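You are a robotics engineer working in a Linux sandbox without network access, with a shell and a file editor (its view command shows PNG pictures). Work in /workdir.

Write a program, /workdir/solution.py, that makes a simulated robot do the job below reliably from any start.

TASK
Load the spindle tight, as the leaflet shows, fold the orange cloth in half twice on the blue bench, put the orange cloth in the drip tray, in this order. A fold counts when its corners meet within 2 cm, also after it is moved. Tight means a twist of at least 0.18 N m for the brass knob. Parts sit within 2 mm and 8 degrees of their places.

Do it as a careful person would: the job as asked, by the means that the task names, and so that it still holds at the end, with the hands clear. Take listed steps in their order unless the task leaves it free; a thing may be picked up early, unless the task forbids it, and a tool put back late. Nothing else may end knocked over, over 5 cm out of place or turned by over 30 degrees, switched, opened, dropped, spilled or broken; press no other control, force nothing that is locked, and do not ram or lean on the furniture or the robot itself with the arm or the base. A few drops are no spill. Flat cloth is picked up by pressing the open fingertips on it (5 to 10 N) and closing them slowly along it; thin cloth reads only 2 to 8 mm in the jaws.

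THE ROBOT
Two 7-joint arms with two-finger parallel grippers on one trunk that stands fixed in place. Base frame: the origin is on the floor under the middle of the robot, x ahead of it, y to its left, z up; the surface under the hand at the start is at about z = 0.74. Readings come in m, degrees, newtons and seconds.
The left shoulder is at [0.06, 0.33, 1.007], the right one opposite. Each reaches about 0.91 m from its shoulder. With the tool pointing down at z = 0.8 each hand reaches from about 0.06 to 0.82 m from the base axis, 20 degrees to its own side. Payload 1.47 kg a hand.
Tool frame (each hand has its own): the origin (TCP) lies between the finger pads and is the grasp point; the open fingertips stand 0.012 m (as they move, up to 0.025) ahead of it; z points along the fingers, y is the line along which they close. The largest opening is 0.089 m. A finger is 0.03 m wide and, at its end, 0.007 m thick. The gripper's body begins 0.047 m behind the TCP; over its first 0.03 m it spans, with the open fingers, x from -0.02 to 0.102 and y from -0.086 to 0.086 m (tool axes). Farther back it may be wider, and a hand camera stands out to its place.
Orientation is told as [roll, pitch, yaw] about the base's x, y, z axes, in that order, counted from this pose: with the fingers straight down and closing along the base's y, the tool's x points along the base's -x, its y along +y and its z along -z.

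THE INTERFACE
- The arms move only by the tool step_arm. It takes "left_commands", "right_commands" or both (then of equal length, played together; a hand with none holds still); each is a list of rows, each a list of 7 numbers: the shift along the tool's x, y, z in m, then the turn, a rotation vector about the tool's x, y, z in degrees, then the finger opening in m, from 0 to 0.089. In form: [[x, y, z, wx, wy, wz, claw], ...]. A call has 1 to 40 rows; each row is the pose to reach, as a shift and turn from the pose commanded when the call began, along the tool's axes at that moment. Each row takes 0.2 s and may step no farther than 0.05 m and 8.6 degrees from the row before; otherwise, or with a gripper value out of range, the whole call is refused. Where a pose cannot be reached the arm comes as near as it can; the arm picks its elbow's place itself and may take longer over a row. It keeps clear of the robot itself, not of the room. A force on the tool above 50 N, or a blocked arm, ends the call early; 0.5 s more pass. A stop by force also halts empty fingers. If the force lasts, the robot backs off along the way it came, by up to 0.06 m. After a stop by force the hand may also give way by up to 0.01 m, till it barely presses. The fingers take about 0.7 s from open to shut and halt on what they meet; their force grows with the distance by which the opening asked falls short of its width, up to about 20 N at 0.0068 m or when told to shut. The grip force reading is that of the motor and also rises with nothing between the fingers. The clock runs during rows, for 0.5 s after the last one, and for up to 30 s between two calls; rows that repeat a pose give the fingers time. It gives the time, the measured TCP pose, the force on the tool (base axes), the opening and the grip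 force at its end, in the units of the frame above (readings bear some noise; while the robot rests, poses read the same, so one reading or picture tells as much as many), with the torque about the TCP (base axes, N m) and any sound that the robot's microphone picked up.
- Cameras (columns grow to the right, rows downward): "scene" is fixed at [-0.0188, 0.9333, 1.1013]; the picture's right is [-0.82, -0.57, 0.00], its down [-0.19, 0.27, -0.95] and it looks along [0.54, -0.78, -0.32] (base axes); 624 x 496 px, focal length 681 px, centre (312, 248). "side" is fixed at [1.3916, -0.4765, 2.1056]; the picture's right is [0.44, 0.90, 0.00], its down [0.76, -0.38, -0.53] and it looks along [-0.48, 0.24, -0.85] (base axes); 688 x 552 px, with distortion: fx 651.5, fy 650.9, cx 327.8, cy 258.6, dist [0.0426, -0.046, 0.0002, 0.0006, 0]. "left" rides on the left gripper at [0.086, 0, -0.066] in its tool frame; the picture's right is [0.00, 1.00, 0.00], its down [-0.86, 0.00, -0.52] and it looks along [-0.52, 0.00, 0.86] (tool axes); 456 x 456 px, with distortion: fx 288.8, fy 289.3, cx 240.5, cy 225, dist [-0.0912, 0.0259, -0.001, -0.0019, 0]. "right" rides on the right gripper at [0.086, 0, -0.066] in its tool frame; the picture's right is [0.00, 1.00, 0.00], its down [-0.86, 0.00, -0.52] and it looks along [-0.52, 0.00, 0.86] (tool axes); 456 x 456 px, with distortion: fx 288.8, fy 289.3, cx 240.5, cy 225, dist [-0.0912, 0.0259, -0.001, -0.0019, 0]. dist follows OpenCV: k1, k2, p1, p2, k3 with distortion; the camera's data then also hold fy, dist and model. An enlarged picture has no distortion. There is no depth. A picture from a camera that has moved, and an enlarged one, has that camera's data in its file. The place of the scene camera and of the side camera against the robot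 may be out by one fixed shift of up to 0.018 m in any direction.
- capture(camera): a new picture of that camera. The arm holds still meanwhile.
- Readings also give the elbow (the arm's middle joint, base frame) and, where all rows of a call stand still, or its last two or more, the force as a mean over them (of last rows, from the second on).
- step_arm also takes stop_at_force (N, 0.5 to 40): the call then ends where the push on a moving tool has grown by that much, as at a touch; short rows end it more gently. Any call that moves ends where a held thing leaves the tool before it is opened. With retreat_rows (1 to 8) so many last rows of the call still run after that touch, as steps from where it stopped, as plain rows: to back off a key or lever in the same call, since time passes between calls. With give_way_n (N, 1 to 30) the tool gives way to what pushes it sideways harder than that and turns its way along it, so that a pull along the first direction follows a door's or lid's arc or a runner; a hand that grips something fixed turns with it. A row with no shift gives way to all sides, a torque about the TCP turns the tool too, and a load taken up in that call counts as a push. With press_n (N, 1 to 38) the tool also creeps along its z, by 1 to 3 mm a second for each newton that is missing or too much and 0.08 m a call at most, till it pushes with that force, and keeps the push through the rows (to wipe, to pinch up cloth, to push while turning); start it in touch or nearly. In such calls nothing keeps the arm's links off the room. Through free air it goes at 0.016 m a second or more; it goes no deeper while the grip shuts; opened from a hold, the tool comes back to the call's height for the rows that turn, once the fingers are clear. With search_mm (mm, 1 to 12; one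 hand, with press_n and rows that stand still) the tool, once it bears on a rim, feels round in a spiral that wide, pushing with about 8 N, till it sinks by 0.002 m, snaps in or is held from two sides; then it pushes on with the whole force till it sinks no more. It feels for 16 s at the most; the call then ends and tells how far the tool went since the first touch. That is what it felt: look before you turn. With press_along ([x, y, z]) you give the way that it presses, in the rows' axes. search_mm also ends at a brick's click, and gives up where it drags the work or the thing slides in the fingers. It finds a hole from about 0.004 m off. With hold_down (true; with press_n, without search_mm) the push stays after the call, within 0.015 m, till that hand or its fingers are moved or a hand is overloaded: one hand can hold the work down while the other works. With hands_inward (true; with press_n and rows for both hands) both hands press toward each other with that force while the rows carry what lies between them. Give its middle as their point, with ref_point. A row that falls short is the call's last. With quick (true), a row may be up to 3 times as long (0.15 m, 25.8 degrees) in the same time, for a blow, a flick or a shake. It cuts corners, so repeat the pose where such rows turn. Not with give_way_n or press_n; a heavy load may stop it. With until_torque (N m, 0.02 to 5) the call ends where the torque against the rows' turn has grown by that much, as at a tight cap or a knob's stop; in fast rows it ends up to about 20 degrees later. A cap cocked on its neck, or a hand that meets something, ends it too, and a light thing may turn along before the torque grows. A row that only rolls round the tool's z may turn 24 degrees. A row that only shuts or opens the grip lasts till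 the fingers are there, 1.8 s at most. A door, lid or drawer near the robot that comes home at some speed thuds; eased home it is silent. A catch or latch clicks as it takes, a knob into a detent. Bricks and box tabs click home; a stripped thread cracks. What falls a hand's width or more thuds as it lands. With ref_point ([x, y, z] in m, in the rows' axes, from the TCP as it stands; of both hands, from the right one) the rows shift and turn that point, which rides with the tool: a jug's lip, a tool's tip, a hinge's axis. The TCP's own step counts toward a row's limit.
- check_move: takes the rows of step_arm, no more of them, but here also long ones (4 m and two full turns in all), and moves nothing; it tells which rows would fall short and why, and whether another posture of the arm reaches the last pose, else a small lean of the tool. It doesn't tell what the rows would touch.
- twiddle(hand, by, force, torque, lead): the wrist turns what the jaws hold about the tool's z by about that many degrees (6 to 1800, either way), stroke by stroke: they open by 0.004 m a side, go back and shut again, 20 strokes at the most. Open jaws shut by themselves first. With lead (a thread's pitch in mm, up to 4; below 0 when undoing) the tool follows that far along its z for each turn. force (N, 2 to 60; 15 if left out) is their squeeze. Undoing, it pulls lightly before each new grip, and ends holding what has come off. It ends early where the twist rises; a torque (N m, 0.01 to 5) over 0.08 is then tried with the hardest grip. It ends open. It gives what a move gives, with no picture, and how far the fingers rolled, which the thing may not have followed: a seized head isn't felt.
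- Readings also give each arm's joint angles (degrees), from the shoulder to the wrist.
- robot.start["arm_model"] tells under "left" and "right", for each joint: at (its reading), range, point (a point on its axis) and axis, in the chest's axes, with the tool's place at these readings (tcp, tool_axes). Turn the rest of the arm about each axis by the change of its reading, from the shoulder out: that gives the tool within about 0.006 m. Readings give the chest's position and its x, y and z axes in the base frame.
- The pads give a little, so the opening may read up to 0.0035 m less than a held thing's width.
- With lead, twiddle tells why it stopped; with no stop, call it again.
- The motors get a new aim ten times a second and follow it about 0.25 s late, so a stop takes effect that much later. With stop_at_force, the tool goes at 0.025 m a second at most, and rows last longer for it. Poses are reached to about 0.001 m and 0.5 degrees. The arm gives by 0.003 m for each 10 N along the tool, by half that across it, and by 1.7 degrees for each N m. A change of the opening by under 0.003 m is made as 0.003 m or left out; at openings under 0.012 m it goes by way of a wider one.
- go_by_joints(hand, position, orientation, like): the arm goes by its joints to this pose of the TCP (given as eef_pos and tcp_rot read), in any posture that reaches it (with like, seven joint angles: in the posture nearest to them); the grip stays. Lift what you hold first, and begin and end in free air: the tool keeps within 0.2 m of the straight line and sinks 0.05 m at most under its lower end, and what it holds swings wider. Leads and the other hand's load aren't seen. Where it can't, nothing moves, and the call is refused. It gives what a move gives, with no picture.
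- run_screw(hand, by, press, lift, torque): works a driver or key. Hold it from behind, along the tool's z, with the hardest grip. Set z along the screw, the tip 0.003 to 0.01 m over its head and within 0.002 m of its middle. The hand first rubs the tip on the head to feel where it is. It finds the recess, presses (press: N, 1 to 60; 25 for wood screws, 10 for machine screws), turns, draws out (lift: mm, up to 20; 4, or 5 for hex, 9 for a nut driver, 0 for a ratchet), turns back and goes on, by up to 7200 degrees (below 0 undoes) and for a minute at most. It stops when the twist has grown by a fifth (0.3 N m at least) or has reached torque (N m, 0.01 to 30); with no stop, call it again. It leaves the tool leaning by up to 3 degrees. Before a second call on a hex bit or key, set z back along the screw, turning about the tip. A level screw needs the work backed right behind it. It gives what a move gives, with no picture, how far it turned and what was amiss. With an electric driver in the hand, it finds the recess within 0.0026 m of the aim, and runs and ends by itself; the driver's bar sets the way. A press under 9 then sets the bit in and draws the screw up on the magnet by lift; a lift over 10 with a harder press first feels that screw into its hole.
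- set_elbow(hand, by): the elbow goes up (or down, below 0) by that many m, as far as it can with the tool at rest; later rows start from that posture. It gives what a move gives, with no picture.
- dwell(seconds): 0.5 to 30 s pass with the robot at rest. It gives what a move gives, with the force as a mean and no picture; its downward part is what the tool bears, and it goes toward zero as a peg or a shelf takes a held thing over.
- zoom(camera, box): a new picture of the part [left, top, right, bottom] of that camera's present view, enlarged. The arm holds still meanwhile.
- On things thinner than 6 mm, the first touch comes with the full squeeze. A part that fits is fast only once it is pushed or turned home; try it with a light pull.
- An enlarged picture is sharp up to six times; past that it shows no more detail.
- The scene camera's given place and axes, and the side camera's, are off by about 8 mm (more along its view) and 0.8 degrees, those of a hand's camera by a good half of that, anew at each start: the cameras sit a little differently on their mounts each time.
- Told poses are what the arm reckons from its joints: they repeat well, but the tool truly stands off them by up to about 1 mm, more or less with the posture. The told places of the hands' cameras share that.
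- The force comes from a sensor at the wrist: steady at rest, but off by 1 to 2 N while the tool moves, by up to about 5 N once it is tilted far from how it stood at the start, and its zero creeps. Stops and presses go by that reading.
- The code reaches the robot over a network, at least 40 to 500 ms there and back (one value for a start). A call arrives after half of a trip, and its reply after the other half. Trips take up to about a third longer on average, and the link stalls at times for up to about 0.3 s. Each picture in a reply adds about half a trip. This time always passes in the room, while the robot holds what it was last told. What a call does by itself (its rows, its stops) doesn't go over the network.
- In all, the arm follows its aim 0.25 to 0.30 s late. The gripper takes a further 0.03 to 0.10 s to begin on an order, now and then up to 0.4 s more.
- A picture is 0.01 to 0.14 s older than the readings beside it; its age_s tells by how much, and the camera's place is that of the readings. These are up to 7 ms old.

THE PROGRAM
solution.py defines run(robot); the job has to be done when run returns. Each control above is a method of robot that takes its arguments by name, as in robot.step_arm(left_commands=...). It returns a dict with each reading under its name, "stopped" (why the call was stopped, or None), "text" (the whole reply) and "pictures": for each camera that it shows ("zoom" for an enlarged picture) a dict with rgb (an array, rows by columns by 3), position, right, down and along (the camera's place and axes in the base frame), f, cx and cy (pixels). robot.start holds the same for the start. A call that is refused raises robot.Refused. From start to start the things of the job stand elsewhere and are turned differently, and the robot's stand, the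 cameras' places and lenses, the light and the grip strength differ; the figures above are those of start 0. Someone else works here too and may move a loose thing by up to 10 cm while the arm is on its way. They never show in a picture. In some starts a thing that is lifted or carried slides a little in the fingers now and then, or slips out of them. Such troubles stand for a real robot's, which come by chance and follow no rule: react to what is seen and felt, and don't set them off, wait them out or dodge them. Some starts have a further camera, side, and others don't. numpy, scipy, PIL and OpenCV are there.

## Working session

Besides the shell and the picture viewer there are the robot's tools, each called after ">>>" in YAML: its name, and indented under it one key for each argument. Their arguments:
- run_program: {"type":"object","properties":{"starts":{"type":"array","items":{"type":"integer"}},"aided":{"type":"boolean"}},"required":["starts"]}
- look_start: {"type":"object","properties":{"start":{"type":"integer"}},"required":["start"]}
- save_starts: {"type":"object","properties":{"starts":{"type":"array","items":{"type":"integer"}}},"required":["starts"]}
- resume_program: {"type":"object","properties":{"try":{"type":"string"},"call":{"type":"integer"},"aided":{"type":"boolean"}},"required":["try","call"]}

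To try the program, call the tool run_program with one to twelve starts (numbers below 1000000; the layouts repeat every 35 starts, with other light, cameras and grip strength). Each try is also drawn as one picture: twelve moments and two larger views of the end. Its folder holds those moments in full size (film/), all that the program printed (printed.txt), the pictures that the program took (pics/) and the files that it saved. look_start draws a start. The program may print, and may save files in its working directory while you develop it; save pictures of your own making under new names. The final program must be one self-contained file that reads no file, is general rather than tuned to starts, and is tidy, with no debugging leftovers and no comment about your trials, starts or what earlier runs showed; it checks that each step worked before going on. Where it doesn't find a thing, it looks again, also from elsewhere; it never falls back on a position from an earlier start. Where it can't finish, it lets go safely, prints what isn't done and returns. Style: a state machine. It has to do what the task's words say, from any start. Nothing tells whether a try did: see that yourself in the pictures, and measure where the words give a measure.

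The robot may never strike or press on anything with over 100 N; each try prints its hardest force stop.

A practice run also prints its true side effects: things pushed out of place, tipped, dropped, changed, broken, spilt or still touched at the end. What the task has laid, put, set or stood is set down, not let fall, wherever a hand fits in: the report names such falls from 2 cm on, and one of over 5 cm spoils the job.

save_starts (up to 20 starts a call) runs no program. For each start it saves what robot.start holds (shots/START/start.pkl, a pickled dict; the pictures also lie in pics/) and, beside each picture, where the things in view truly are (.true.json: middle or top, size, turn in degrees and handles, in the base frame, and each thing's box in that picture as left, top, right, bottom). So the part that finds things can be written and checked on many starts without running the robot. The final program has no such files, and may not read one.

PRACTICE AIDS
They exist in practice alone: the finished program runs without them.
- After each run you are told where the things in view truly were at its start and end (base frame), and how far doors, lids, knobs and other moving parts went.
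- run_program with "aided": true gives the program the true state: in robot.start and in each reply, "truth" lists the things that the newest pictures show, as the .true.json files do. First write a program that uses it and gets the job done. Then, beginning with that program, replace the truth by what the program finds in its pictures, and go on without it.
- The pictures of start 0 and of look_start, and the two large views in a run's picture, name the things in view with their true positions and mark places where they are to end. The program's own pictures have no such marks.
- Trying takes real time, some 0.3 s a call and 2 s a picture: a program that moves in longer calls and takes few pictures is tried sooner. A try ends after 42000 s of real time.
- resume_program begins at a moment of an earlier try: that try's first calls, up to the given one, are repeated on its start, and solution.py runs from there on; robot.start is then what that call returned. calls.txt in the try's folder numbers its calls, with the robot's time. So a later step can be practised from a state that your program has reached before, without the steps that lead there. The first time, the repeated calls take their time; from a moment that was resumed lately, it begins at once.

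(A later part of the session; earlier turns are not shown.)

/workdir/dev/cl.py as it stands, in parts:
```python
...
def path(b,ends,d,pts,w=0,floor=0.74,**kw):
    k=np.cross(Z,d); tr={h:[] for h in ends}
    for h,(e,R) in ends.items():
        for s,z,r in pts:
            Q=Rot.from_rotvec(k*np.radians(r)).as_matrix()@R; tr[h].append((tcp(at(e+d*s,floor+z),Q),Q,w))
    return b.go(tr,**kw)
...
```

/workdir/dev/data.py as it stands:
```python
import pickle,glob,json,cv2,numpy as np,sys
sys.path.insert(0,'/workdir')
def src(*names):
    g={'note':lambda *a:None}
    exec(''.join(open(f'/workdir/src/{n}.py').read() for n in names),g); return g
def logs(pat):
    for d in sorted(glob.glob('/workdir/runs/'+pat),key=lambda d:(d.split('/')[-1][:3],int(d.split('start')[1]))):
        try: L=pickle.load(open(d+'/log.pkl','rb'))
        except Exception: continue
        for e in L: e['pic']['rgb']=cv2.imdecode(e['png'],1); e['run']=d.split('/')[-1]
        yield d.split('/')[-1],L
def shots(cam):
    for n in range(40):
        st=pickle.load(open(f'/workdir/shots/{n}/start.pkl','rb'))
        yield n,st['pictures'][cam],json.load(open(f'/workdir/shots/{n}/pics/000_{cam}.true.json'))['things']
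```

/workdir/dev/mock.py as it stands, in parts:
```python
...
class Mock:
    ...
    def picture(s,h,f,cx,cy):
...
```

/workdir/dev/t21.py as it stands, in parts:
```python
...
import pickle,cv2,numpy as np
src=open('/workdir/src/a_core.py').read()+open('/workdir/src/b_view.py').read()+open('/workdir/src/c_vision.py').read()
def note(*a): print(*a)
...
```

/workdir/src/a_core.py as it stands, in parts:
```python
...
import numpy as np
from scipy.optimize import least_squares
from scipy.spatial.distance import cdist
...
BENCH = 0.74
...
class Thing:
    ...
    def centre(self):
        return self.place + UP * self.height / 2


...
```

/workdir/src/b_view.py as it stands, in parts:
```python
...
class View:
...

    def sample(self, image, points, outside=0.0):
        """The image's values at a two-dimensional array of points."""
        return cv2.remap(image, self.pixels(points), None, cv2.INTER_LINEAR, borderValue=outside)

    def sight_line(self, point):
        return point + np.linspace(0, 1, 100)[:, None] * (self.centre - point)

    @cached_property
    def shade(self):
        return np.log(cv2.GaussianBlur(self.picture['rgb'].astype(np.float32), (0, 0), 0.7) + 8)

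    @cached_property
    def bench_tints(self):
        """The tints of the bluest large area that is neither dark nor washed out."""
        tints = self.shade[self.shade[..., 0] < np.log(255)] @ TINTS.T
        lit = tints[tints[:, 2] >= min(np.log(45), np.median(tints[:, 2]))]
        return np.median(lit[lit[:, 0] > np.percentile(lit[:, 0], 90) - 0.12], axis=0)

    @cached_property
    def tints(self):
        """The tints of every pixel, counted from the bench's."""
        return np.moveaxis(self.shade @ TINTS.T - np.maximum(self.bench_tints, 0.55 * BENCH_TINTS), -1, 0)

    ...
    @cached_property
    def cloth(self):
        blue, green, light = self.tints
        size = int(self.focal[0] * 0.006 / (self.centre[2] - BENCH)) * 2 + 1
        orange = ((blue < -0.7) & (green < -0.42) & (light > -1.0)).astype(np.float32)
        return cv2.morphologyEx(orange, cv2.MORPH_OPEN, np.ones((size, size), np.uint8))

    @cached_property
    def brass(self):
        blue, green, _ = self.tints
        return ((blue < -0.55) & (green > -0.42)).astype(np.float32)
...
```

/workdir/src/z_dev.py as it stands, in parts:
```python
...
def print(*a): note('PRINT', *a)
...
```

View /tmp/v1019.png

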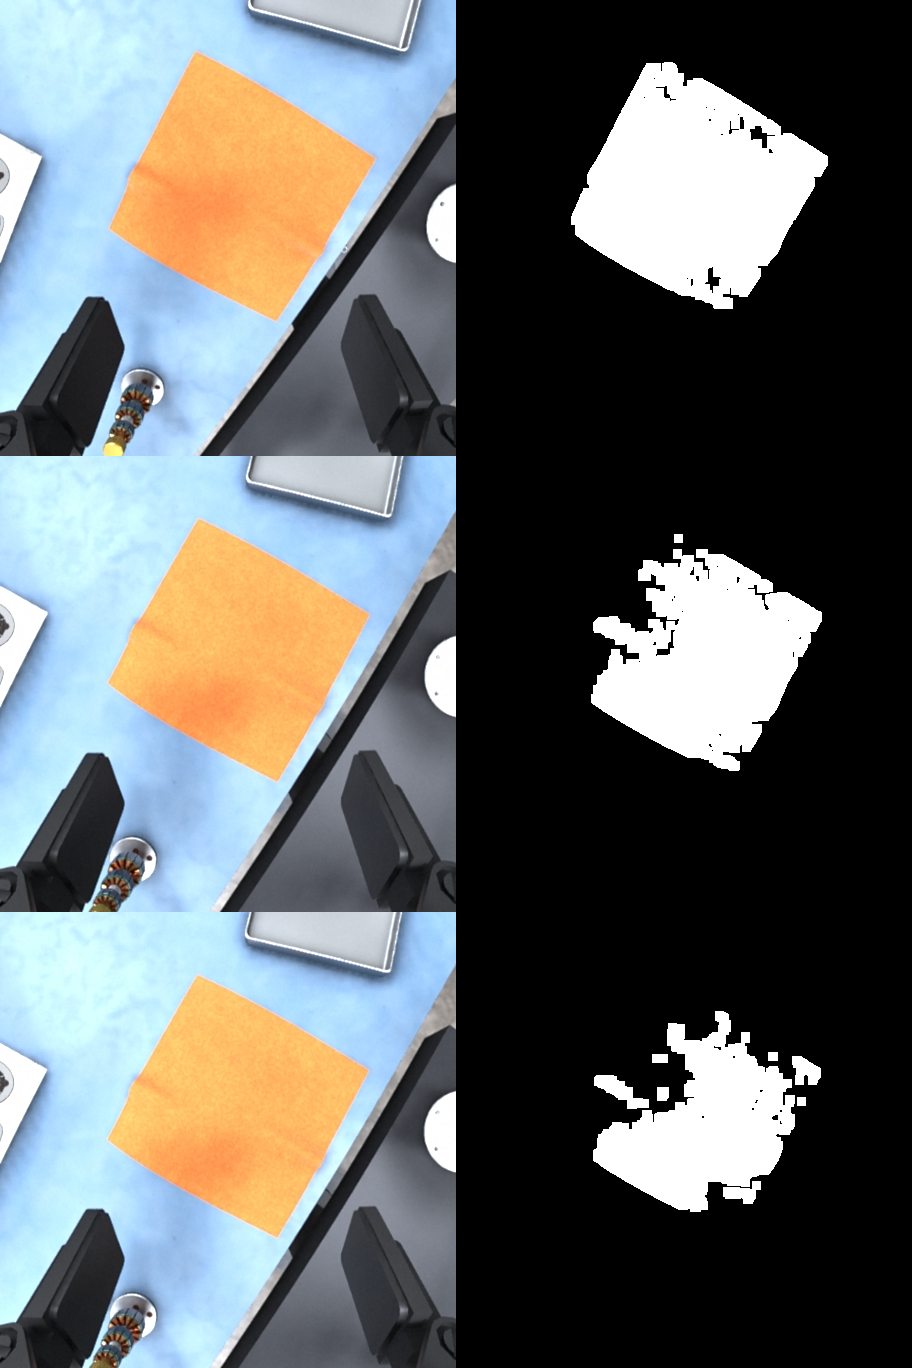

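```bash
cd /workdir && cat > dev/brass.py <<'E'
import sys,os; sys.path.insert(0,'/workdir/dev')
from data import *
g=src('a_core','b_view','c_vision'); V=g['View']
def gain_of(L,cam):
    e=[e for e in L if e['cam']==cam and e['kind_of']=='capture']
    e=e[0] if cam=='left' else [x for x in e if x.get('tag')=='tray'][0]
    b,gr,_=g['BENCH_TINTS']-V(e['pic'],np.zeros(6)).bench_tints
    return np.exp(np.array([0,gr,b])-min(0,gr,b))
if __name__=='__main__':
  for pat in ('110_*','103_*','102_*'):
    for name,L in logs(pat):
        gain=gain_of(L,'left')
        mk=lambda e:V(dict(e['pic'],rgb=np.minimum(e['pic']['rgb']*gain,255)),e['fix'])
        K=[e for e in L if e.get('tag')=='identify' and e['kind'] and 'knob' in e['kind']]
        C=[e for e in L if e.get('tag')=='cloth' and e['cam']=='left' and e['cloth']]
        s=name[9:]
        if K:
            v=mk(K[0]); P=g['grid'](K[0]['guess']+[0,0,0.023],0.006,0.0005)
            gr=v.sample(np.ascontiguousarray(v.tints[1]),P); R=v.sample(v.picture['rgb'].astype(np.float32),P)
            s+=f" light {v.bench_tints[2]:.2f} knob {np.percentile(gr,[2,50,98]).round(2)} {R.reshape(-1,3).mean(0).round()}"
        if C:
            v=mk(C[0]); P=g['grid'](C[0]['cloth'][0],0.09,0.003)
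            gr=v.sample(np.ascontiguousarray(v.tints[1]),P); R=v.sample(v.picture['rgb'].astype(np.float32),P)
            s+=f" cloth {np.percentile(gr,[2,50,98]).round(2)} {R.reshape(-1,3).mean(0).round()}"
        print(s)
E
python3 dev/brass.py
```

```text
474 light 5.00 knob [-0.12 -0.11 -0.1 ] [218. 226. 231.] cloth [-0.74 -0.65 -0.62] [183. 111.  54.]
1001 light 5.15 knob [-0.16 -0.16 -0.15] [254. 255. 202.] cloth [-0.71 -0.67 -0.63] [225. 136.  69.]
1019 light 5.48 knob [-0.15 -0.15 -0.15] [255. 255. 255.] cloth [-0.59 -0.54 -0.46] [255. 178.  93.]
1036 light 5.21 knob [-0.17 -0.17 -0.17] [255. 255. 196.] cloth [-0.76 -0.74 -0.7 ] [243. 138.  70.]
1037 light 5.00 knob [-0.39 -0.38 -0.37] [198. 161.  70.] cloth [-0.76 -0.68 -0.65] [224. 131.  64.]
1044 light 5.19 knob [-0.17 -0.17 -0.17] [255. 255. 237.] cloth [-0.75 -0.67 -0.64] [236. 139.  70.]
1072 light 5.09 knob [-0.39 -0.38 -0.37] [215. 174.  77.] cloth [-0.75 -0.68 -0.62] [250. 147.  73.]
1085 light 4.76 knob [-0.18 -0.17 -0.17] [218. 219. 153.] cloth [-0.77 -0.74 -0.72] [178.  98.  47.]
1089 light 5.41 knob [-0.15 -0.15 -0.15] [255. 255. 255.] cloth [-0.66 -0.61 -0.53] [255. 164.  84.]
1091 light 5.14 knob [-0.38 -0.37 -0.32] [201. 166.  75.] cloth [-0.74 -0.67 -0.64] [236. 139.  69.]
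1095 light 5.09 knob [-0.37 -0.36 -0.36] [219. 182.  82.] cloth [-0.74 -0.7  -0.65] [254. 150.  76.]
1101 light 4.93 knob [-0.27 -0.21 -0.17] [255. 245. 142.] cloth [-0.82 -0.75 -0.72] [195. 106.  51.]
```

```bash
cd /workdir && cp src/b_view.py /tmp/b_view_v5.py && head -30 src/a_core.py && cat > /tmp/e.py <<'E'
import sys; sys.path.insert(0,'/workdir')
p='/workdir/src/b_view.py'; s=open(p).read()
def sub(a,b):
    global s
    assert s.count(a)==1,a; s=s.replace(a,b)
sub('''    @cached_property
    def bench_tints(self):''','''    @cached_property
    def washed_out(self):
        red = self.shade[..., 0]
        return red > max(np.log(255), red.min())

    @cached_property
    def bench_tints(self):''')
sub("self.shade[self.shade[..., 0] < np.log(255)] @","self.shade[~self.washed_out] @")
sub('''    def cloth(self):
        blue, green, light = self.tints
        size = int(self.focal[0] * 0.006 / (self.centre[2] - BENCH)) * 2 + 1
        orange = ((blue < -0.7) & (green < -0.42) & (light > -1.0)).astype(np.float32)
        return cv2.morphologyEx(orange, cv2.MORPH_OPEN, np.ones((size, size), np.uint8))
''','''    def cloth(self):
        """Broad orange areas, and the washed-out, yellower ones that adjoin them."""
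        blue, green, light = self.tints
        block = np.ones((int(self.focal[0] * 0.006 / (self.centre[2] - BENCH)) * 2 + 1,) * 2, np.uint8)
        warm = (blue < -0.7) & (light > -1.0)
        orange, pale = (cv2.morphologyEx(np.uint8(warm & (green < limit)), cv2.MORPH_OPEN, block)
                        for limit in (-0.42, np.where(self.washed_out, -0.28, -0.42)))
        return binary_propagation(orange, mask=pale).astype(np.float32)
''')
open(p,'w').write(s)
p='/workdir/src/a_core.py'; s=open(p).read()
sub("from scipy.optimize","from scipy.ndimage import binary_propagation\nfrom scipy.optimize")
open(p,'w').write(s)
E
python3 /tmp/e.py; cp /tmp/b_view_v5.py src/v5_view.py
cat > dev/cmpcloth.py <<'E'
import sys,os,time; sys.path.insert(0,'/workdir/dev')
from brass import *
g0=src('a_core','v5_view','c_vision')
n=0
for pat in ('110_*','10[0-9]_*','09[5-9]_*'):
    for name,L in logs(pat):
        for e in L:
            if e.get('tag')!='cloth' or not e['cloth']: continue
            try: gain=gain_of(L,e['cam'])
            except IndexError: continue
            r=[]
            for G in (g0,g):
                v=G['View'](dict(e['pic'],rgb=np.minimum(e['pic']['rgb']*gain,255)),e['fix'])
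                c=G['find_cloth'](v,e['cloth'][0]); r.append(np.r_[c.middle[:2]*1000,c.yaw,c.length*1000,c.width*1000])
            n+=1
            if np.abs(r[0]-r[1]).max()>0.8: print(name,e['cam'],r[0].round(),r[1].round())
print(n)
E
timeout 550 python3 dev/cmpcloth.py
```

```text
"""Loads the dipping spindle, folds the orange cloth twice and lays it in the drip tray.

Lengths are in metres, angles in degrees, places in the base frame unless said otherwise.
"""
from contextlib import suppress
from functools import cached_property, partial
from itertools import product
from typing import NamedTuple

import cv2
import numpy as np
from scipy.optimize import least_squares
from scipy.spatial.distance import cdist
from scipy.spatial.transform import Rotation

# ---------------------------------------------------------------------------------------------
# The things of the job
# ---------------------------------------------------------------------------------------------

LEFT, RIGHT = 'left', 'right'
SIDE = {LEFT: 1, RIGHT: -1}
UP = np.array([0.0, 0.0, 1.0])
BENCH = 0.74
SHAFT_TIP = BENCH + 0.110
TRAVEL = SHAFT_TIP + 0.04           # fingertips at this height clear all but the leaflet
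LEAFLET_WIDTH, LEAFLET_HEIGHT, LEAFLET_DEPTH, LEAFLET_LEAN = 0.42, 0.265, 0.2, 30.0
TRAY_SIDE, TRAY_HEIGHT = 0.225, 0.02
THREAD_PITCH_MM = 1.25
KNOB_NECK_RADIUS, KNOB_NECK_HEIGHT = 0.008, 0.011
KNOB_SLOPE = 0.45                   # of its axis, when it lies on both its head and its neck
110_start1019 left [ 381. -179.    2.  294.  290.] [ 381. -179.    2.  298.  292.]
110_start1019 left [ 358. -177.    2.  247.  286.] [ 380. -179.    2.  299.  293.]
110_start1019 left [ 378. -178.    2.  288.  291.] [ 380. -179.    2.  299.  293.]
110_start1019 left [ 377. -179.    2.  291.  292.] [ 380. -179.    2.  300.  293.]
110_start1019 left [ 365. -179.    2.  262.  290.] [ 380. -179.    2.  299.  293.]
110_start1019 left [ 380. -179.    2.  299.  294.] [ 380. -179.    2.  300.  294.]
110_start1019 left [ 349. -153.  -13.  189.  260.] [ 380. -179.    2.  299.  293.]
110_start1019 left [ 365. -152.   21.  271.  213.] [ 381. -179.    2.  298.  292.]
110_start1019 left [ 382. -177.    3.  292.  273.] [ 381. -179.    2.  298.  292.]
110_start1019 left [ 360. -179.    1.  248.  287.] [ 381. -179.    2.  299.  293.]
110_start1019 left [ 378. -177.    2.  286.  287.] [ 381. -179.    2.  298.  292.]
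110_start1019 left [ 355. -179.    4.  242.  284.] [ 381. -179.    2.  300.  293.]
110_start1019 left [ 380. -178.    2.  297.  293.] [ 380. -179.    2.  299.  293.]
110_start1019 left [ 408. -177.    2.  148.  294.] [ 409. -179.    2.  149.  297.]
110_start1019 left [ 386. -149.    2.  107.  150.] [ 407. -149.    3.  148.  152.]
216
```

```bash
cd /workdir && rm src/v5_view.py; ./fin && cp solution.py keep/final_v6.py && python3 -m pyflakes solution.py 2>&1 | head; awk 'length>112' solution.py | wc -l; grep -n "open(\|pickle\|truth" solution.py
```

```text
38d3f5f9279274b9f06f79b3fee42e01  solution.py
1512 solution.py
python3.13: No module named pyflakes
0
```

>>> run_program:
  starts: [492,495,498,501,504,507,510,513,516,519,522,525]

```text
start 492: the program ran to its end; ended at 634 s after 284 calls; force stops 0; side effects: none; picture: runs/111_start492/film.png
truly, at the start (base frame, m): dipping spindle middle [0.548, 0.15, 0.795], turned 102.0 degrees; white spacer middle [0.549, 0.277, 0.747], turned -178.0 degrees; large stator middle [0.662, 0.201, 0.75], turned -27.0 degrees; white spacer middle [0.702, 0.383, 0.747], turned 164.0 degrees; medium stator middle [0.458, 0.221, 0.748], turned -178.0 degrees; white spacer middle [0.545, 0.374, 0.747], turned 70.0 degrees; small stator middle [0.347, 0.154, 0.747], turned 149.0 degrees; brass knob middle [0.451, 0.156, 0.751], turned 81.0 degrees; orange cloth middle [0.573, -0.084, 0.741], its own corners [[0.421, 0.057, 0.741], [0.428, -0.232, 0.741], [0.725, -0.225, 0.741], [0.716, 0.059, 0.741]], 100% lying open; blue bench top [0.65, -0.05, 0.74], turned -90.0 degrees; drip tray top [0.621, -0.349, 0.744], turned -91.0 degrees; drip tray middle [0.621, -0.349, 0.75], turned -91.0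 degrees
truly, at the end (base frame, m): dipping spindle middle [0.552, 0.152, 0.795], turned 109.0 degrees; white spacer middle [0.552, 0.152, 0.755], turned -171.0 degrees; large stator middle [0.552, 0.152, 0.772], turned -21.0 degrees; white spacer middle [0.552, 0.152, 0.82], turned 167.0 degrees; medium stator middle [0.552, 0.152, 0.804], turned 179.0 degrees; white spacer middle [0.552, 0.152, 0.789], turned 82.0 degrees; small stator middle [0.552, 0.152, 0.834], turned 152.0 degrees; brass knob middle [0.552, 0.152, 0.853], turned 127.0 degrees; orange cloth middle [0.619, -0.358, 0.747], its own corners [[0.691, -0.286, 0.748], [0.686, -0.286, 0.746], [0.691, -0.296, 0.745], [0.688, -0.291, 0.75]], 25% lying open; blue bench top [0.65, -0.05, 0.74], turned -90.0 degrees; drip tray top [0.621, -0.349, 0.744], turned -91.0 degrees; drip tray middle [0.621, -0.349, 0.75], turned -91.0 degrees
The spindle is loaded tight and the folded cloth lies in the drip tray.

start 495: the program ran to its end; ended at 606 s after 286 calls; force stops 0; side effects: none; picture: runs/111_start495/film.png
truly, at the start (base frame, m): dipping spindle middle [0.577, 0.258, 0.795], turned 7.0 degrees; white spacer middle [0.473, 0.278, 0.747], turned 150.0 degrees; large stator middle [0.429, 0.468, 0.75], turned 31.0 degrees; white spacer middle [0.363, 0.306, 0.747], turned -1.0 degrees; medium stator middle [0.432, 0.383, 0.748], turned 133.0 degrees; white spacer middle [0.358, 0.399, 0.747], turned -119.0 degrees; small stator middle [0.408, 0.241, 0.747], turned -174.0 degrees; brass knob middle [0.492, 0.223, 0.751], turned 26.0 degrees; orange cloth middle [0.503, 0.008, 0.741], its own corners [[0.334, 0.128, 0.741], [0.379, -0.158, 0.741], [0.673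, -0.112, 0.741], [0.626, 0.168, 0.741]], 100% lying open; blue bench top [0.6, 0.05, 0.74], turned -90.0 degrees; drip tray top [0.492, -0.326, 0.744], turned -83.0 degrees; leaflet middle [0.758, 0.317, 0.873], turned -94.0 degrees
truly, at the end (base frame, m): dipping spindle middle [0.579, 0.265, 0.795], turned 10.0 degrees; white spacer middle [0.579, 0.265, 0.755], turned 153.0 degrees; large stator middle [0.58, 0.265, 0.772], turned 33.0 degrees; white spacer middle [0.58, 0.265, 0.789], turned 3.0 degrees; medium stator middle [0.579, 0.264, 0.804], turned 135.0 degrees; white spacer middle [0.579, 0.265, 0.82], turned -119.0 degrees; small stator middle [0.58, 0.264, 0.834], turned -173.0 degrees; brass knob middle [0.579, 0.265, 0.853], turned 55.0 degrees; orange cloth middle [0.497, -0.328, 0.747], its own corners [[0.557, -0.247, 0.748], [0.557, -0.249, 0.746], [0.561, -0.257, 0.745], [0.553, -0.252, 0.75]], 26% lying open; blue bench top [0.6, 0.05, 0.74], turned -90.0 degrees; drip tray top [0.492, -0.326, 0.744], turned -83.0 degrees; drip tray middle [0.492, -0.326, 0.75], turned -83.0 degrees
The spindle is loaded tight and the folded cloth lies in the drip tray.

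start 498: the program ran to its end; ended at 618 s after 287 calls; force stops 0; side effects: none; picture: runs/111_start498/film.png
truly, at the start (base frame, m): dipping spindle middle [0.332, 0.375, 0.795], turned 40.0 degrees; white spacer middle [0.312, 0.056, 0.747], turned 179.0 degrees; large stator middle [0.479, 0.334, 0.75], turned 15.0 degrees; white spacer middle [0.423, 0.069, 0.747], turned -41.0 degrees; medium stator middle [0.641, 0.197, 0.748], turned -47.0 degrees; white spacer middle [0.544, 0.111, 0.747], turned -31.0 degrees; small stator middle [0.48, 0.135, 0.747], turned 135.0 degrees; brass knob middle [0.33, 0.218, 0.751], turned 125.0 degrees; orange cloth middle [0.509, -0.127, 0.741], its own corners [[0.345, 0.0, 0.741], [0.377, -0.287, 0.741], [0.673, -0.254, 0.741], [0.638, 0.028, 0.741]], 100% lying open; blue bench top [0.6, -0.1, 0.74], turned -90.0 degrees; drip tray top [0.459, -0.42, 0.744], turned -95.0 degrees
truly, at the end (base frame, m): dipping spindle middle [0.337, 0.379, 0.795], turned 47.0 degrees; white spacer middle [0.337, 0.379, 0.789], turned 173.0 degrees; large stator middle [0.338, 0.379, 0.772], turned 19.0 degrees; white spacer middle [0.338, 0.379, 0.755], turned -35.0 degrees; medium stator middle [0.337, 0.379, 0.804], turned -54.0 degrees; white spacer middle [0.337, 0.379, 0.82], turned -36.0 degrees; small stator middle [0.337, 0.379, 0.834], turned 130.0 degrees; brass knob middle [0.337, 0.379, 0.853], turned -167.0 degrees; orange cloth middle [0.467, -0.416, 0.747], its own corners [[0.543, -0.35, 0.749], [0.539, -0.35, 0.747], [0.541, -0.358, 0.745], [0.54, -0.353, 0.75]], 26% lying open; blue bench top [0.6, -0.1, 0.74], turned -90.0 degrees; drip tray top [0.459, -0.42, 0.744], turned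 -95.0 degrees; drip tray middle [0.459, -0.42, 0.75], turned -95.0 degrees
The spindle is loaded tight and the folded cloth lies in the drip tray.

start 501: the program ran to its end; ended at 650 s after 297 calls; force stops 0; side effects: none; picture: runs/111_start501/film.png
truly, at the start (base frame, m): dipping spindle middle [0.517, 0.211, 0.795], turned 124.0 degrees; white spacer middle [0.46, 0.307, 0.747], turned 82.0 degrees; large stator middle [0.31, 0.28, 0.75], turned 117.0 degrees; white spacer middle [0.359, 0.399, 0.747], turned 93.0 degrees; medium stator middle [0.396, 0.331, 0.748], turned -55.0 degrees; white spacer middle [0.454, 0.437, 0.747], turned -81.0 degrees; small stator middle [0.605, 0.322, 0.747], turned 100.0 degrees; brass knob middle [0.516, 0.327, 0.751], turned 42.0 degrees; orange cloth middle [0.496, -0.024, 0.741], its own corners [[0.36, 0.133, 0.741], [0.336, -0.155, 0.741], [0.632, -0.181, 0.741], [0.653, 0.103, 0.741]], 100% lying open; blue bench top [0.6, 0.0, 0.74], turned -90.0 degrees; drip tray top [0.557, -0.386, 0.744], turned -60.0 degrees; leaflet middle [0.768, 0.266, 0.873], turned -89.0 degrees
truly, at the end (base frame, m): dipping spindle middle [0.519, 0.214, 0.795], turned 124.0 degrees; white spacer middle [0.52, 0.215, 0.755], turned 65.0 degrees; large stator middle [0.519, 0.215, 0.772], turned 113.0 degrees; white spacer middle [0.52, 0.215, 0.82], turned 89.0 degrees; medium stator middle [0.52, 0.214, 0.804], turned -59.0 degrees; white spacer middle [0.52, 0.215, 0.789], turned -84.0 degrees; small stator middle [0.519, 0.215, 0.834], turned 97.0 degrees; brass knob middle [0.519, 0.214, 0.853], turned -27.0 degrees; orange cloth middle [0.559, -0.396, 0.748], its own corners [[0.584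, -0.299, 0.748], [0.581, -0.301, 0.746], [0.588, -0.306, 0.745], [0.583, -0.303, 0.75]], 27% lying open; blue bench top [0.6, 0.0, 0.74], turned -90.0 degrees; drip tray top [0.557, -0.386, 0.744], turned -60.0 degrees; drip tray middle [0.557, -0.386, 0.75], turned -60.0 degrees
The spindle is loaded tight and the folded cloth lies in the drip tray.

start 504: the program ran to its end; ended at 610 s after 296 calls; force stops 0; side effects: none; picture: runs/111_start504/film.png
truly, at the start (base frame, m): dipping spindle middle [0.687, 0.16, 0.795], turned 4.0 degrees; white spacer middle [0.595, 0.435, 0.747], turned 8.0 degrees; large stator middle [0.479, 0.262, 0.75], turned 66.0 degrees; white spacer middle [0.413, 0.431, 0.747], turned 104.0 degrees; medium stator middle [0.531, 0.487, 0.748], turned -76.0 degrees; white spacer middle [0.415, 0.18, 0.747], turned -119.0 degrees; small stator middle [0.515, 0.144, 0.747], turned -37.0 degrees; brass knob middle [0.6, 0.196, 0.751], turned 2.0 degrees; orange cloth middle [0.545, -0.091, 0.741], its own corners [[0.395, 0.052, 0.741], [0.398, -0.237, 0.741], [0.695, -0.234, 0.741], [0.69, 0.049, 0.741]], 100% lying open; blue bench top [0.65, -0.05, 0.74], turned -90.0 degrees; drip tray top [0.53, -0.412, 0.744], turned -91.0 degrees; drip tray middle [0.53, -0.412, 0.75], turned -91.0 degrees
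truly, at the end (base frame, m): dipping spindle middle [0.692, 0.161, 0.795], turned 3.0 degrees; white spacer middle [0.692, 0.16, 0.789], turned 6.0 degrees; large stator middle [0.692, 0.16, 0.772], turned 64.0 degrees; white spacer middle [0.692, 0.161, 0.82], turned 103.0 degrees; medium stator middle [0.692, 0.161, 0.804], turned -77.0 degrees; white spacer middle [0.692, 0.161, 0.755], turned -50.0 degrees; small stator middle [0.692, 0.161, 0.834], turned -37.0 degrees; brass knob middle [0.692, 0.161, 0.853], turned -107.0 degrees; orange cloth middle [0.536, -0.413, 0.748], its own corners [[0.608, -0.343, 0.749], [0.605, -0.344, 0.747], [0.607, -0.351, 0.745], [0.605, -0.347, 0.75]], 27% lying open; blue bench top [0.65, -0.05, 0.74], turned -90.0 degrees; drip tray top [0.53, -0.412, 0.744], turned -91.0 degrees; drip tray middle [0.53, -0.412, 0.75], turned -91.0 degrees
The spindle is loaded tight and the folded cloth lies in the drip tray.

start 507: the program ran to its end; ended at 663 s after 275 calls; force stops 0; side effects: none; picture: runs/111_start507/film.png
truly, at the start (base frame, m): dipping spindle middle [0.519, 0.294, 0.795], turned -88.0 degrees; white spacer middle [0.462, 0.075, 0.747], turned -61.0 degrees; large stator middle [0.433, 0.187, 0.75], turned 111.0 degrees; white spacer middle [0.454, 0.12, 0.747], turned -148.0 degrees; medium stator middle [0.579, 0.168, 0.748], turned 136.0 degrees; white spacer middle [0.569, 0.079, 0.747], turned 19.0 degrees; small stator middle [0.368, 0.433, 0.747], turned -110.0 degrees; brass knob middle [0.64, 0.362, 0.751], turned 78.0 degrees; orange cloth middle [0.551, -0.1, 0.741], its own corners [[0.393, 0.035, 0.741], [0.412, -0.254, 0.741], [0.709, -0.234, 0.741],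 [0.688, 0.049, 0.741]], 100% lying open; blue bench top [0.65, -0.1, 0.74], turned -90.0 degrees; drip tray top [0.479, -0.386, 0.744], turned -85.0 degrees; drip tray middle [0.479, -0.386, 0.75], turned -85.0 degrees
truly, at the end (base frame, m): dipping spindle middle [0.521, 0.298, 0.795], turned -89.0 degrees; white spacer middle [0.521, 0.298, 0.82], turned -52.0 degrees; large stator middle [0.521, 0.299, 0.772], turned 110.0 degrees; white spacer middle [0.521, 0.299, 0.755], turned -147.0 degrees; medium stator middle [0.521, 0.298, 0.804], turned 136.0 degrees; white spacer middle [0.521, 0.298, 0.789], turned 17.0 degrees; small stator middle [0.521, 0.298, 0.834], turned -110.0 degrees; brass knob middle [0.521, 0.298, 0.853], turned -5.0 degrees; orange cloth middle [0.48, -0.386, 0.748], its own corners [[0.545, -0.31, 0.748], [0.541, -0.31, 0.747], [0.546, -0.318, 0.745], [0.544, -0.314, 0.75]], 26% lying open; blue bench top [0.65, -0.1, 0.74], turned -90.0 degrees; drip tray top [0.479, -0.386, 0.744], turned -85.0 degrees; drip tray middle [0.479, -0.386, 0.75], turned -85.0 degrees
The spindle is loaded tight and the folded cloth lies in the drip tray.

start 510: the program ran to its end; ended at 663 s after 348 calls; force stops 0; side effects: none; picture: runs/111_start510/film.png
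truly, at the start (base frame, m): dipping spindle middle [0.682, 0.153, 0.795], turned -80.0 degrees; white spacer middle [0.337, 0.172, 0.747], turned -120.0 degrees; large stator middle [0.591, 0.235, 0.75], turned 23.0 degrees; white spacer middle [0.541, 0.46, 0.747], turned 130.0 degrees; medium stator middle [0.485, 0.159, 0.748], turned -96.0 degrees; white spacer middle [0.401, 0.308, 0.747], turned 27.0 degrees; small stator middle [0.488, 0.284, 0.747], turned 22.0 degrees; brass knob middle [0.417, 0.426, 0.751], turned -52.0 degrees; orange cloth middle [0.504, -0.062, 0.741], its own corners [[0.331, 0.053, 0.741], [0.385, -0.231, 0.741], [0.677, -0.177, 0.741], [0.622, 0.102, 0.741]], 100% lying open; blue bench top [0.65, -0.05, 0.74], turned -90.0 degrees; drip tray top [0.613, -0.353, 0.744], turned -77.0 degrees
truly, at the end (base frame, m): dipping spindle middle [0.689, 0.157, 0.795], turned -80.0 degrees; white spacer middle [0.689, 0.157, 0.82], turned -119.0 degrees; large stator middle [0.689, 0.156, 0.772], turned 25.0 degrees; white spacer middle [0.689, 0.156, 0.789], turned 130.0 degrees; medium stator middle [0.689, 0.157, 0.804], turned -96.0 degrees; white spacer middle [0.689, 0.156, 0.755], turned -119.0 degrees; small stator middle [0.689, 0.157, 0.834], turned 23.0 degrees; brass knob middle [0.689, 0.157, 0.853], turned -133.0 degrees; orange cloth middle [0.611, -0.354, 0.747], its own corners [[0.664, -0.268, 0.748], [0.661, -0.27, 0.747], [0.664, -0.276, 0.745], [0.661, -0.272, 0.75]], 26% lying open; blue bench top [0.65, -0.05, 0.74], turned -90.0 degrees; drip tray top [0.613, -0.353, 0.744], turned -77.0 degrees; drip tray middle [0.613, -0.353, 0.75], turned -77.0 degrees
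lift_off: stopped in row 5 (left hand): the held thing left the tool; the commanded pose is now the measured one
The spindle is loaded tight and the folded cloth lies in the drip tray.

start 513: the program ran to its end; ended at 594 s after 289 calls; force stops 0; side effects: none; picture: runs/111_start513/film.png
truly, at the start (base frame, m): dipping spindle middle [0.645, 0.112, 0.795], turned 99.0 degrees; white spacer middle [0.386, 0.349, 0.747], turned 74.0 degrees; large stator middle [0.577, 0.354, 0.75], turned 148.0 degrees; white spacer middle [0.498, 0.267, 0.747], turned 19.0 degrees; medium stator middle [0.423, 0.247, 0.748], turned -44.0 degrees; white spacer middle [0.669, 0.215, 0.747], turned -99.0 degrees; small stator middle [0.563, 0.24, 0.747], turned 79.0 degrees; brass knob middle [0.47, 0.158, 0.751], turned 51.0 degrees; orange cloth middle [0.584, -0.124, 0.741], its own corners [[0.427, 0.012, 0.741], [0.444, -0.277, 0.741], [0.741, -0.259, 0.741], [0.722, 0.024, 0.741]], 100% lying open; blue bench top [0.7, -0.1, 0.74], turned -90.0 degrees; drip tray top [0.632, -0.451, 0.744], turned -78.0 degrees
truly, at the end (base frame, m): dipping spindle middle [0.652, 0.112, 0.795], turned 102.0 degrees; white spacer middle [0.652, 0.112, 0.82], turned 61.0 degrees; large stator middle [0.653, 0.112, 0.772], turned 154.0 degrees; white spacer middle [0.652, 0.112, 0.789], turned 21.0 degrees; medium stator middle [0.652, 0.112, 0.804], turned -38.0 degrees; white spacer middle [0.653, 0.112, 0.755], turned -97.0 degrees; small stator middle [0.652, 0.112, 0.834], turned 83.0 degrees; brass knob middle [0.652, 0.112, 0.853], turned 28.0 degrees; orange cloth middle [0.64, -0.451, 0.747], its own corners [[0.693, -0.365, 0.748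], [0.689, -0.367, 0.747], [0.694, -0.375, 0.745], [0.692, -0.37, 0.75]], 26% lying open; blue bench top [0.7, -0.1, 0.74], turned -90.0 degrees; drip tray top [0.632, -0.451, 0.744], turned -78.0 degrees; drip tray middle [0.632, -0.451, 0.75], turned -78.0 degrees
The spindle is loaded tight and the folded cloth lies in the drip tray.

start 516: the program ran to its end; ended at 985 s after 402 calls; force stops 0; side effects: none; picture: runs/111_start516/film.png
truly, at the start (base frame, m): dipping spindle middle [0.593, 0.109, 0.795], turned -146.0 degrees; white spacer middle [0.559, 0.201, 0.747], turned 96.0 degrees; large stator middle [0.471, 0.25, 0.75], turned -134.0 degrees; white spacer middle [0.48, 0.145, 0.747], turned -62.0 degrees; medium stator middle [0.63, 0.276, 0.748], turned -77.0 degrees; white spacer middle [0.401, 0.242, 0.747], turned 39.0 degrees; small stator middle [0.402, 0.151, 0.747], turned 98.0 degrees; brass knob middle [0.351, 0.421, 0.751], turned -159.0 degrees; orange cloth middle [0.502, -0.145, 0.741], its own corners [[0.347, -0.007, 0.741], [0.36, -0.296, 0.741], [0.658, -0.282, 0.741], [0.641, 0.001, 0.741]], 100% lying open; blue bench top [0.6, -0.1, 0.74], turned -90.0 degrees; drip tray top [0.414, -0.419, 0.744], turned -97.0 degrees; drip tray middle [0.414, -0.419, 0.75], turned -97.0 degrees; leaflet middle [0.798, 0.203, 0.873], turned -84.0 degrees
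truly, at the end (base frame, m): dipping spindle middle [0.597, 0.108, 0.795], turned -145.0 degrees; white spacer middle [0.596, 0.108, 0.755], turned 94.0 degrees; large stator middle [0.597, 0.108, 0.772], turned -131.0 degrees; white spacer middle [0.597, 0.109, 0.789], turned -60.0 degrees; medium stator middle [0.597, 0.109, 0.804], turned -75.0 degrees; white spacer middle [0.597, 0.109, 0.82], turned 40.0 degrees; small stator middle [0.596, 0.109, 0.834], turned 98.0 degrees; brass knob middle [0.597, 0.108, 0.853], turned 156.0 degrees; orange cloth middle [0.395, -0.419, 0.749], its own corners [[0.462, -0.347, 0.748], [0.415, -0.343, 0.757], [0.482, -0.355, 0.745], [0.461, -0.358, 0.749]], 28% lying open; blue bench top [0.6, -0.1, 0.74], turned -90.0 degrees; drip tray top [0.412, -0.422, 0.744], turned -96.0 degrees; drip tray middle [0.412, -0.422, 0.75], turned -96.0 degrees
fold_again: the fingers did not catch all the layers of the cloth
fold_again: the fingers did not catch all the layers of the cloth
fold_again: the fingers did not catch all the layers of the cloth
stow: the fingers did not catch all the layers of the cloth
stow: the fingers did not catch all the layers of the cloth
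The spindle is loaded tight and the folded cloth lies in the drip tray.

start 519: the program ran to its end; ended at 858 s after 324 calls; force stops 1, the hardest at 50 N; side effects: none; picture: runs/111_start519/film.png
truly, at the start (base frame, m): dipping spindle middle [0.425, 0.301, 0.795], turned -131.0 degrees; white spacer middle [0.368, 0.214, 0.747], turned -71.0 degrees; large stator middle [0.633, 0.319, 0.75], turned 9.0 degrees; white spacer middle [0.33, 0.409, 0.747], turned 98.0 degrees; medium stator middle [0.537, 0.315, 0.748], turned 119.0 degrees; white spacer middle [0.431, 0.553, 0.747], turned -127.0 degrees; small stator middle [0.324, 0.322, 0.747], turned 92.0 degrees; brass knob middle [0.521, 0.22, 0.751], turned -66.0 degrees; orange cloth middle [0.511, -0.01, 0.741], its own corners [[0.336, 0.101, 0.741], [0.395, -0.182, 0.741], [0.687, -0.121, 0.741], [0.625, 0.156, 0.741]], 100% lying open; blue bench top [0.6, 0.0, 0.74], turned -90.0 degrees; drip tray top [0.518, -0.343, 0.744], turned -53.0 degrees; drip tray middle [0.518, -0.343, 0.75], turned -53.0 degrees
truly, at the end (base frame, m): dipping spindle middle [0.429, 0.309, 0.795], turned 55.0 degrees; white spacer middle [0.428, 0.309, 0.755], turned 119.0 degrees; large stator middle [0.428, 0.309, 0.772], turned -162.0 degrees; white spacer middle [0.428, 0.309, 0.789], turned -76.0 degrees; medium stator middle [0.428, 0.309, 0.804], turned -53.0 degrees; white spacer middle [0.428, 0.309, 0.82], turned 61.0 degrees; small stator middle [0.428, 0.309, 0.834], turned -85.0 degrees; brass knob middle [0.429, 0.309, 0.853], turned 93.0 degrees; orange cloth middle [0.517, -0.347, 0.747], its own corners [[0.529, -0.247, 0.748], [0.527, -0.25, 0.746], [0.534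, -0.253, 0.745], [0.528, -0.252, 0.75]], 27% lying open; blue bench top [0.6, 0.0, 0.74], turned -90.0 degrees; drip tray top [0.518, -0.343, 0.744], turned -53.0 degrees; drip tray middle [0.518, -0.343, 0.75], turned -53.0 degrees
fetch: the knob is not where it was
screw_down: the knob does not come tight
The spindle is loaded tight and the folded cloth lies in the drip tray.

start 522: the program ran to its end; ended at 652 s after 287 calls; force stops 0; side effects: none; picture: runs/111_start522/film.png
truly, at the start (base frame, m): dipping spindle middle [0.373, 0.216, 0.795], turned 7.0 degrees; white spacer middle [0.304, 0.118, 0.747], turned -155.0 degrees; large stator middle [0.526, 0.44, 0.75], turned -35.0 degrees; white spacer middle [0.288, 0.338, 0.747], turned 34.0 degrees; medium stator middle [0.284, 0.259, 0.748], turned -158.0 degrees; white spacer middle [0.568, 0.189, 0.747], turned -165.0 degrees; small stator middle [0.451, 0.44, 0.747], turned 159.0 degrees; brass knob middle [0.438, 0.366, 0.751], turned 122.0 degrees; orange cloth middle [0.464, -0.065, 0.741], its own corners [[0.33, 0.093, 0.741], [0.302, -0.194, 0.741], [0.598, -0.223, 0.741], [0.623, 0.06, 0.741]], 100% lying open; blue bench top [0.55, -0.05, 0.74], turned -90.0 degrees; drip tray top [0.406, -0.406, 0.744], turned -108.0 degrees; leaflet middle [0.75, 0.203, 0.873], turned -82.0 degrees; drip tray middle [0.406, -0.406, 0.75], turned -108.0 degrees
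truly, at the end (base frame, m): dipping spindle middle [0.375, 0.22, 0.795], turned 11.0 degrees; white spacer middle [0.375, 0.22, 0.755], turned -154.0 degrees; large stator middle [0.375, 0.22, 0.772], turned -28.0 degrees; white spacer middle [0.375, 0.22, 0.789], turned 41.0 degrees; medium stator middle [0.375, 0.22, 0.804], turned -159.0 degrees; white spacer middle [0.375, 0.22, 0.82], turned -168.0 degrees; small stator middle [0.375, 0.22, 0.834], turned 153.0 degrees; brass knob middle [0.375, 0.22, 0.853], turned 63.0 degrees; orange cloth middle [0.41, -0.413, 0.748], its own corners [[0.499, -0.367, 0.748], [0.495, -0.365, 0.746], [0.496, -0.374, 0.745], [0.495, -0.369, 0.75]], 26% lying open; blue bench top [0.55, -0.05, 0.74], turned -90.0 degrees; drip tray top [0.406, -0.406, 0.744], turned -108.0 degrees; drip tray middle [0.406, -0.406, 0.75], turned -108.0 degrees
The spindle is loaded tight and the folded cloth lies in the drip tray.

start 525: the program ran to its end; ended at 904 s after 422 calls; force stops 0; side effects: none; picture: runs/111_start525/film.png
truly, at the start (base frame, m): dipping spindle middle [0.558, 0.13, 0.795], turned -176.0 degrees; white spacer middle [0.641, 0.12, 0.747], turned -160.0 degrees; large stator middle [0.415, 0.253, 0.75], turned 59.0 degrees; white spacer middle [0.626, 0.206, 0.747], turned 55.0 degrees; medium stator middle [0.47, 0.134, 0.748], turned 82.0 degrees; white spacer middle [0.566, 0.404, 0.747], turned -103.0 degrees; small stator middle [0.426, 0.331, 0.747], turned -12.0 degrees; brass knob middle [0.355, 0.401, 0.751], turned -77.0 degrees; orange cloth middle [0.455, -0.135, 0.741], its own corners [[0.314, 0.017, 0.741], [0.299, -0.271, 0.741], [0.596, -0.287, 0.741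], [0.608, -0.003, 0.741]], 100% lying open; blue bench top [0.6, -0.1, 0.74], turned -90.0 degrees; drip tray top [0.495, -0.453, 0.744], turned -82.0 degrees; leaflet middle [0.816, 0.261, 0.873], turned -89.0 degrees; drip tray middle [0.495, -0.453, 0.75], turned -82.0 degrees
truly, at the end (base frame, m): dipping spindle middle [0.562, 0.134, 0.795], turned -168.0 degrees; white spacer middle [0.562, 0.135, 0.755], turned -153.0 degrees; large stator middle [0.562, 0.135, 0.772], turned 60.0 degrees; white spacer middle [0.562, 0.135, 0.789], turned 65.0 degrees; medium stator middle [0.562, 0.135, 0.804], turned 90.0 degrees; white spacer middle [0.562, 0.135, 0.82], turned -117.0 degrees; small stator middle [0.562, 0.135, 0.834], turned -14.0 degrees; brass knob middle [0.562, 0.134, 0.853], turned 162.0 degrees; orange cloth middle [0.497, -0.452, 0.748], its own corners [[0.554, -0.369, 0.748], [0.551, -0.37, 0.746], [0.555, -0.376, 0.745], [0.551, -0.372, 0.75]], 26% lying open; blue bench top [0.6, -0.1, 0.74], turned -90.0 degrees; drip tray top [0.495, -0.453, 0.744], turned -82.0 degrees; drip tray middle [0.495, -0.453, 0.75], turned -82.0 degrees
hold_base: stopped in row 15 (left hand): the held thing left the tool; the commanded pose is now the measured one
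lift_off: stopped in row 5 (left hand): the held thing left the tool; the commanded pose is now the measured one
The spindle is loaded tight and the folded cloth lies in the drip tray.
```

View /workdir/runs/111_start516/film.png

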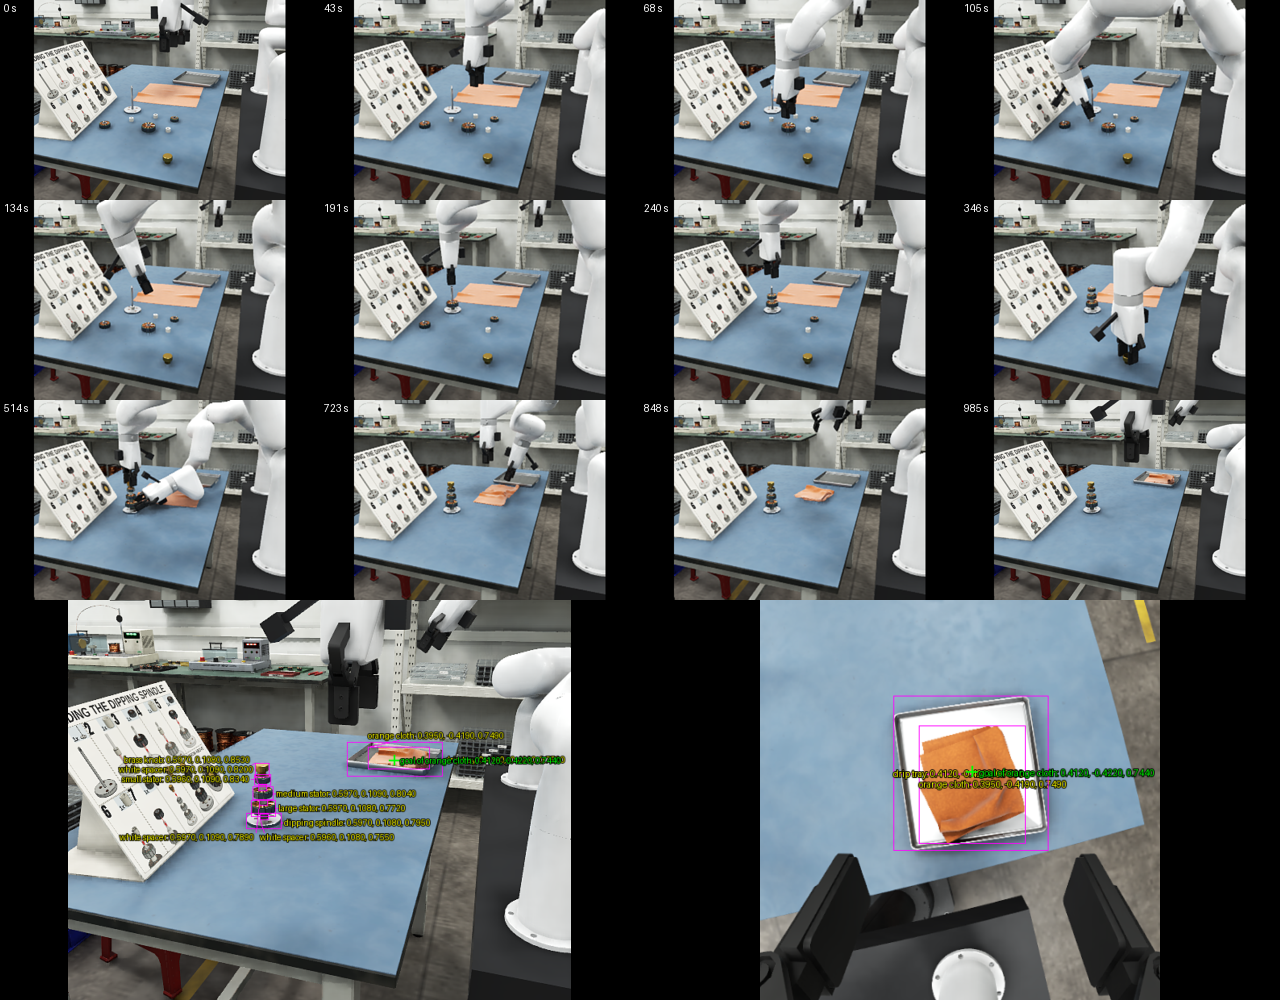

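```bash
cd /workdir; ls runs/111_start516/pics | grep png | tail -32 | tr '\n' ' '; sed -n 225,275p runs/111_start516/calls.txt | cut -c1-150; grep -n "twiddle\|force" runs/111_start519/calls.txt | cut -c1-200 | tail -40
```

```text
213_zoom.png 215_zoom.png 218_zoom.png 226_zoom.png 230_zoom.png 237_zoom.png 272_zoom.png 274_left.png 280_left.png 283_right.png 296_left.png 301_left.png 303_right.png 319_left.png 325_left.png 328_right.png 344_left.png 349_left.png 352_right.png 368_left.png 374_left.png 377_right.png 390_left.png 393_right.png 397_right.png 413_left.png 416_right.png 420_right.png 436_left.png 439_right.png 443_right.png 453_right.png 225 558.4 s step_arm
226 560.2 s step_arm
227 562.0 s step_arm
228 564.2 s step_arm
229 566.4 s step_arm
230 570.0 s go_by_joints
231 570.4 s zoom
232 574.8 s step_arm
233 575.3 s capture
234 578.7 s step_arm
235 583.2 s step_arm
236 585.2 s step_arm
237 586.6 s step_arm
238 587.1 s capture
239 589.3 s step_arm
240 590.8 s step_arm
241 591.2 s capture
242 593.2 s step_arm
243 595.6 s step_arm
244 599.4 s step_arm
245 601.0 s step_arm
246 603.7 s step_arm
247 606.1 s step_arm
248 611.5 s step_arm
249 613.8 s step_arm
250 615.5 s step_arm
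251 619.8 s step_arm
252 623.0 s step_arm
253 623.4 s capture
254 628.9 s step_arm
255 633.0 s step_arm
256 635.0 s step_arm
257 636.4 s step_arm
258 636.8 s capture
259 639.9 s step_arm
260 640.3 s capture
261 642.3 s step_arm
262 645.3 s step_arm
263 649.1 s step_arm
264 650.7 s step_arm
265 652.0 s step_arm
266 653.8 s step_arm
267 657.2 s step_arm
268 659.8 s step_arm
269 661.9 s step_arm
270 664.5 s step_arm
271 667.2 s step_arm
272 668.5 s set_elbow
273 672.6 s step_arm
274 678.0 s step_arm
275 678.4 s capture
222:222 419.4 s twiddle
224:224 487.9 s twiddle
226:226 556.7 s twiddle
228:228 620.7 s twiddle
251:251 676.0 s twiddle
253:253 690.0 s twiddle
255:255 704.1 s twiddle
```

```bash
cd /workdir && python3 - <<'E'
import cv2,numpy as np
d='runs/111_start516/pics/'
N=['296_left','301_left','303_right','319_left','325_left','328_right','344_left','349_left','352_right','368_left','374_left','390_left']
I=[]
for n in N:
    im=cv2.imread(d+n+'.png')
    if n in('296_left','319_left','344_left','368_left','390_left'): im=cv2.resize(im[80:330,110:360],(456,456),interpolation=cv2.INTER_CUBIC)
    im=cv2.resize(im,(456,456)); cv2.putText(im,n,(5,20),0,0.7,(0,255,255),2); I.append(im)
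cv2.imwrite('/tmp/m516.png',np.vstack([np.hstack(I[i:i+3]) for i in range(0,12,3)]))
E
```

```text
(no output)
```

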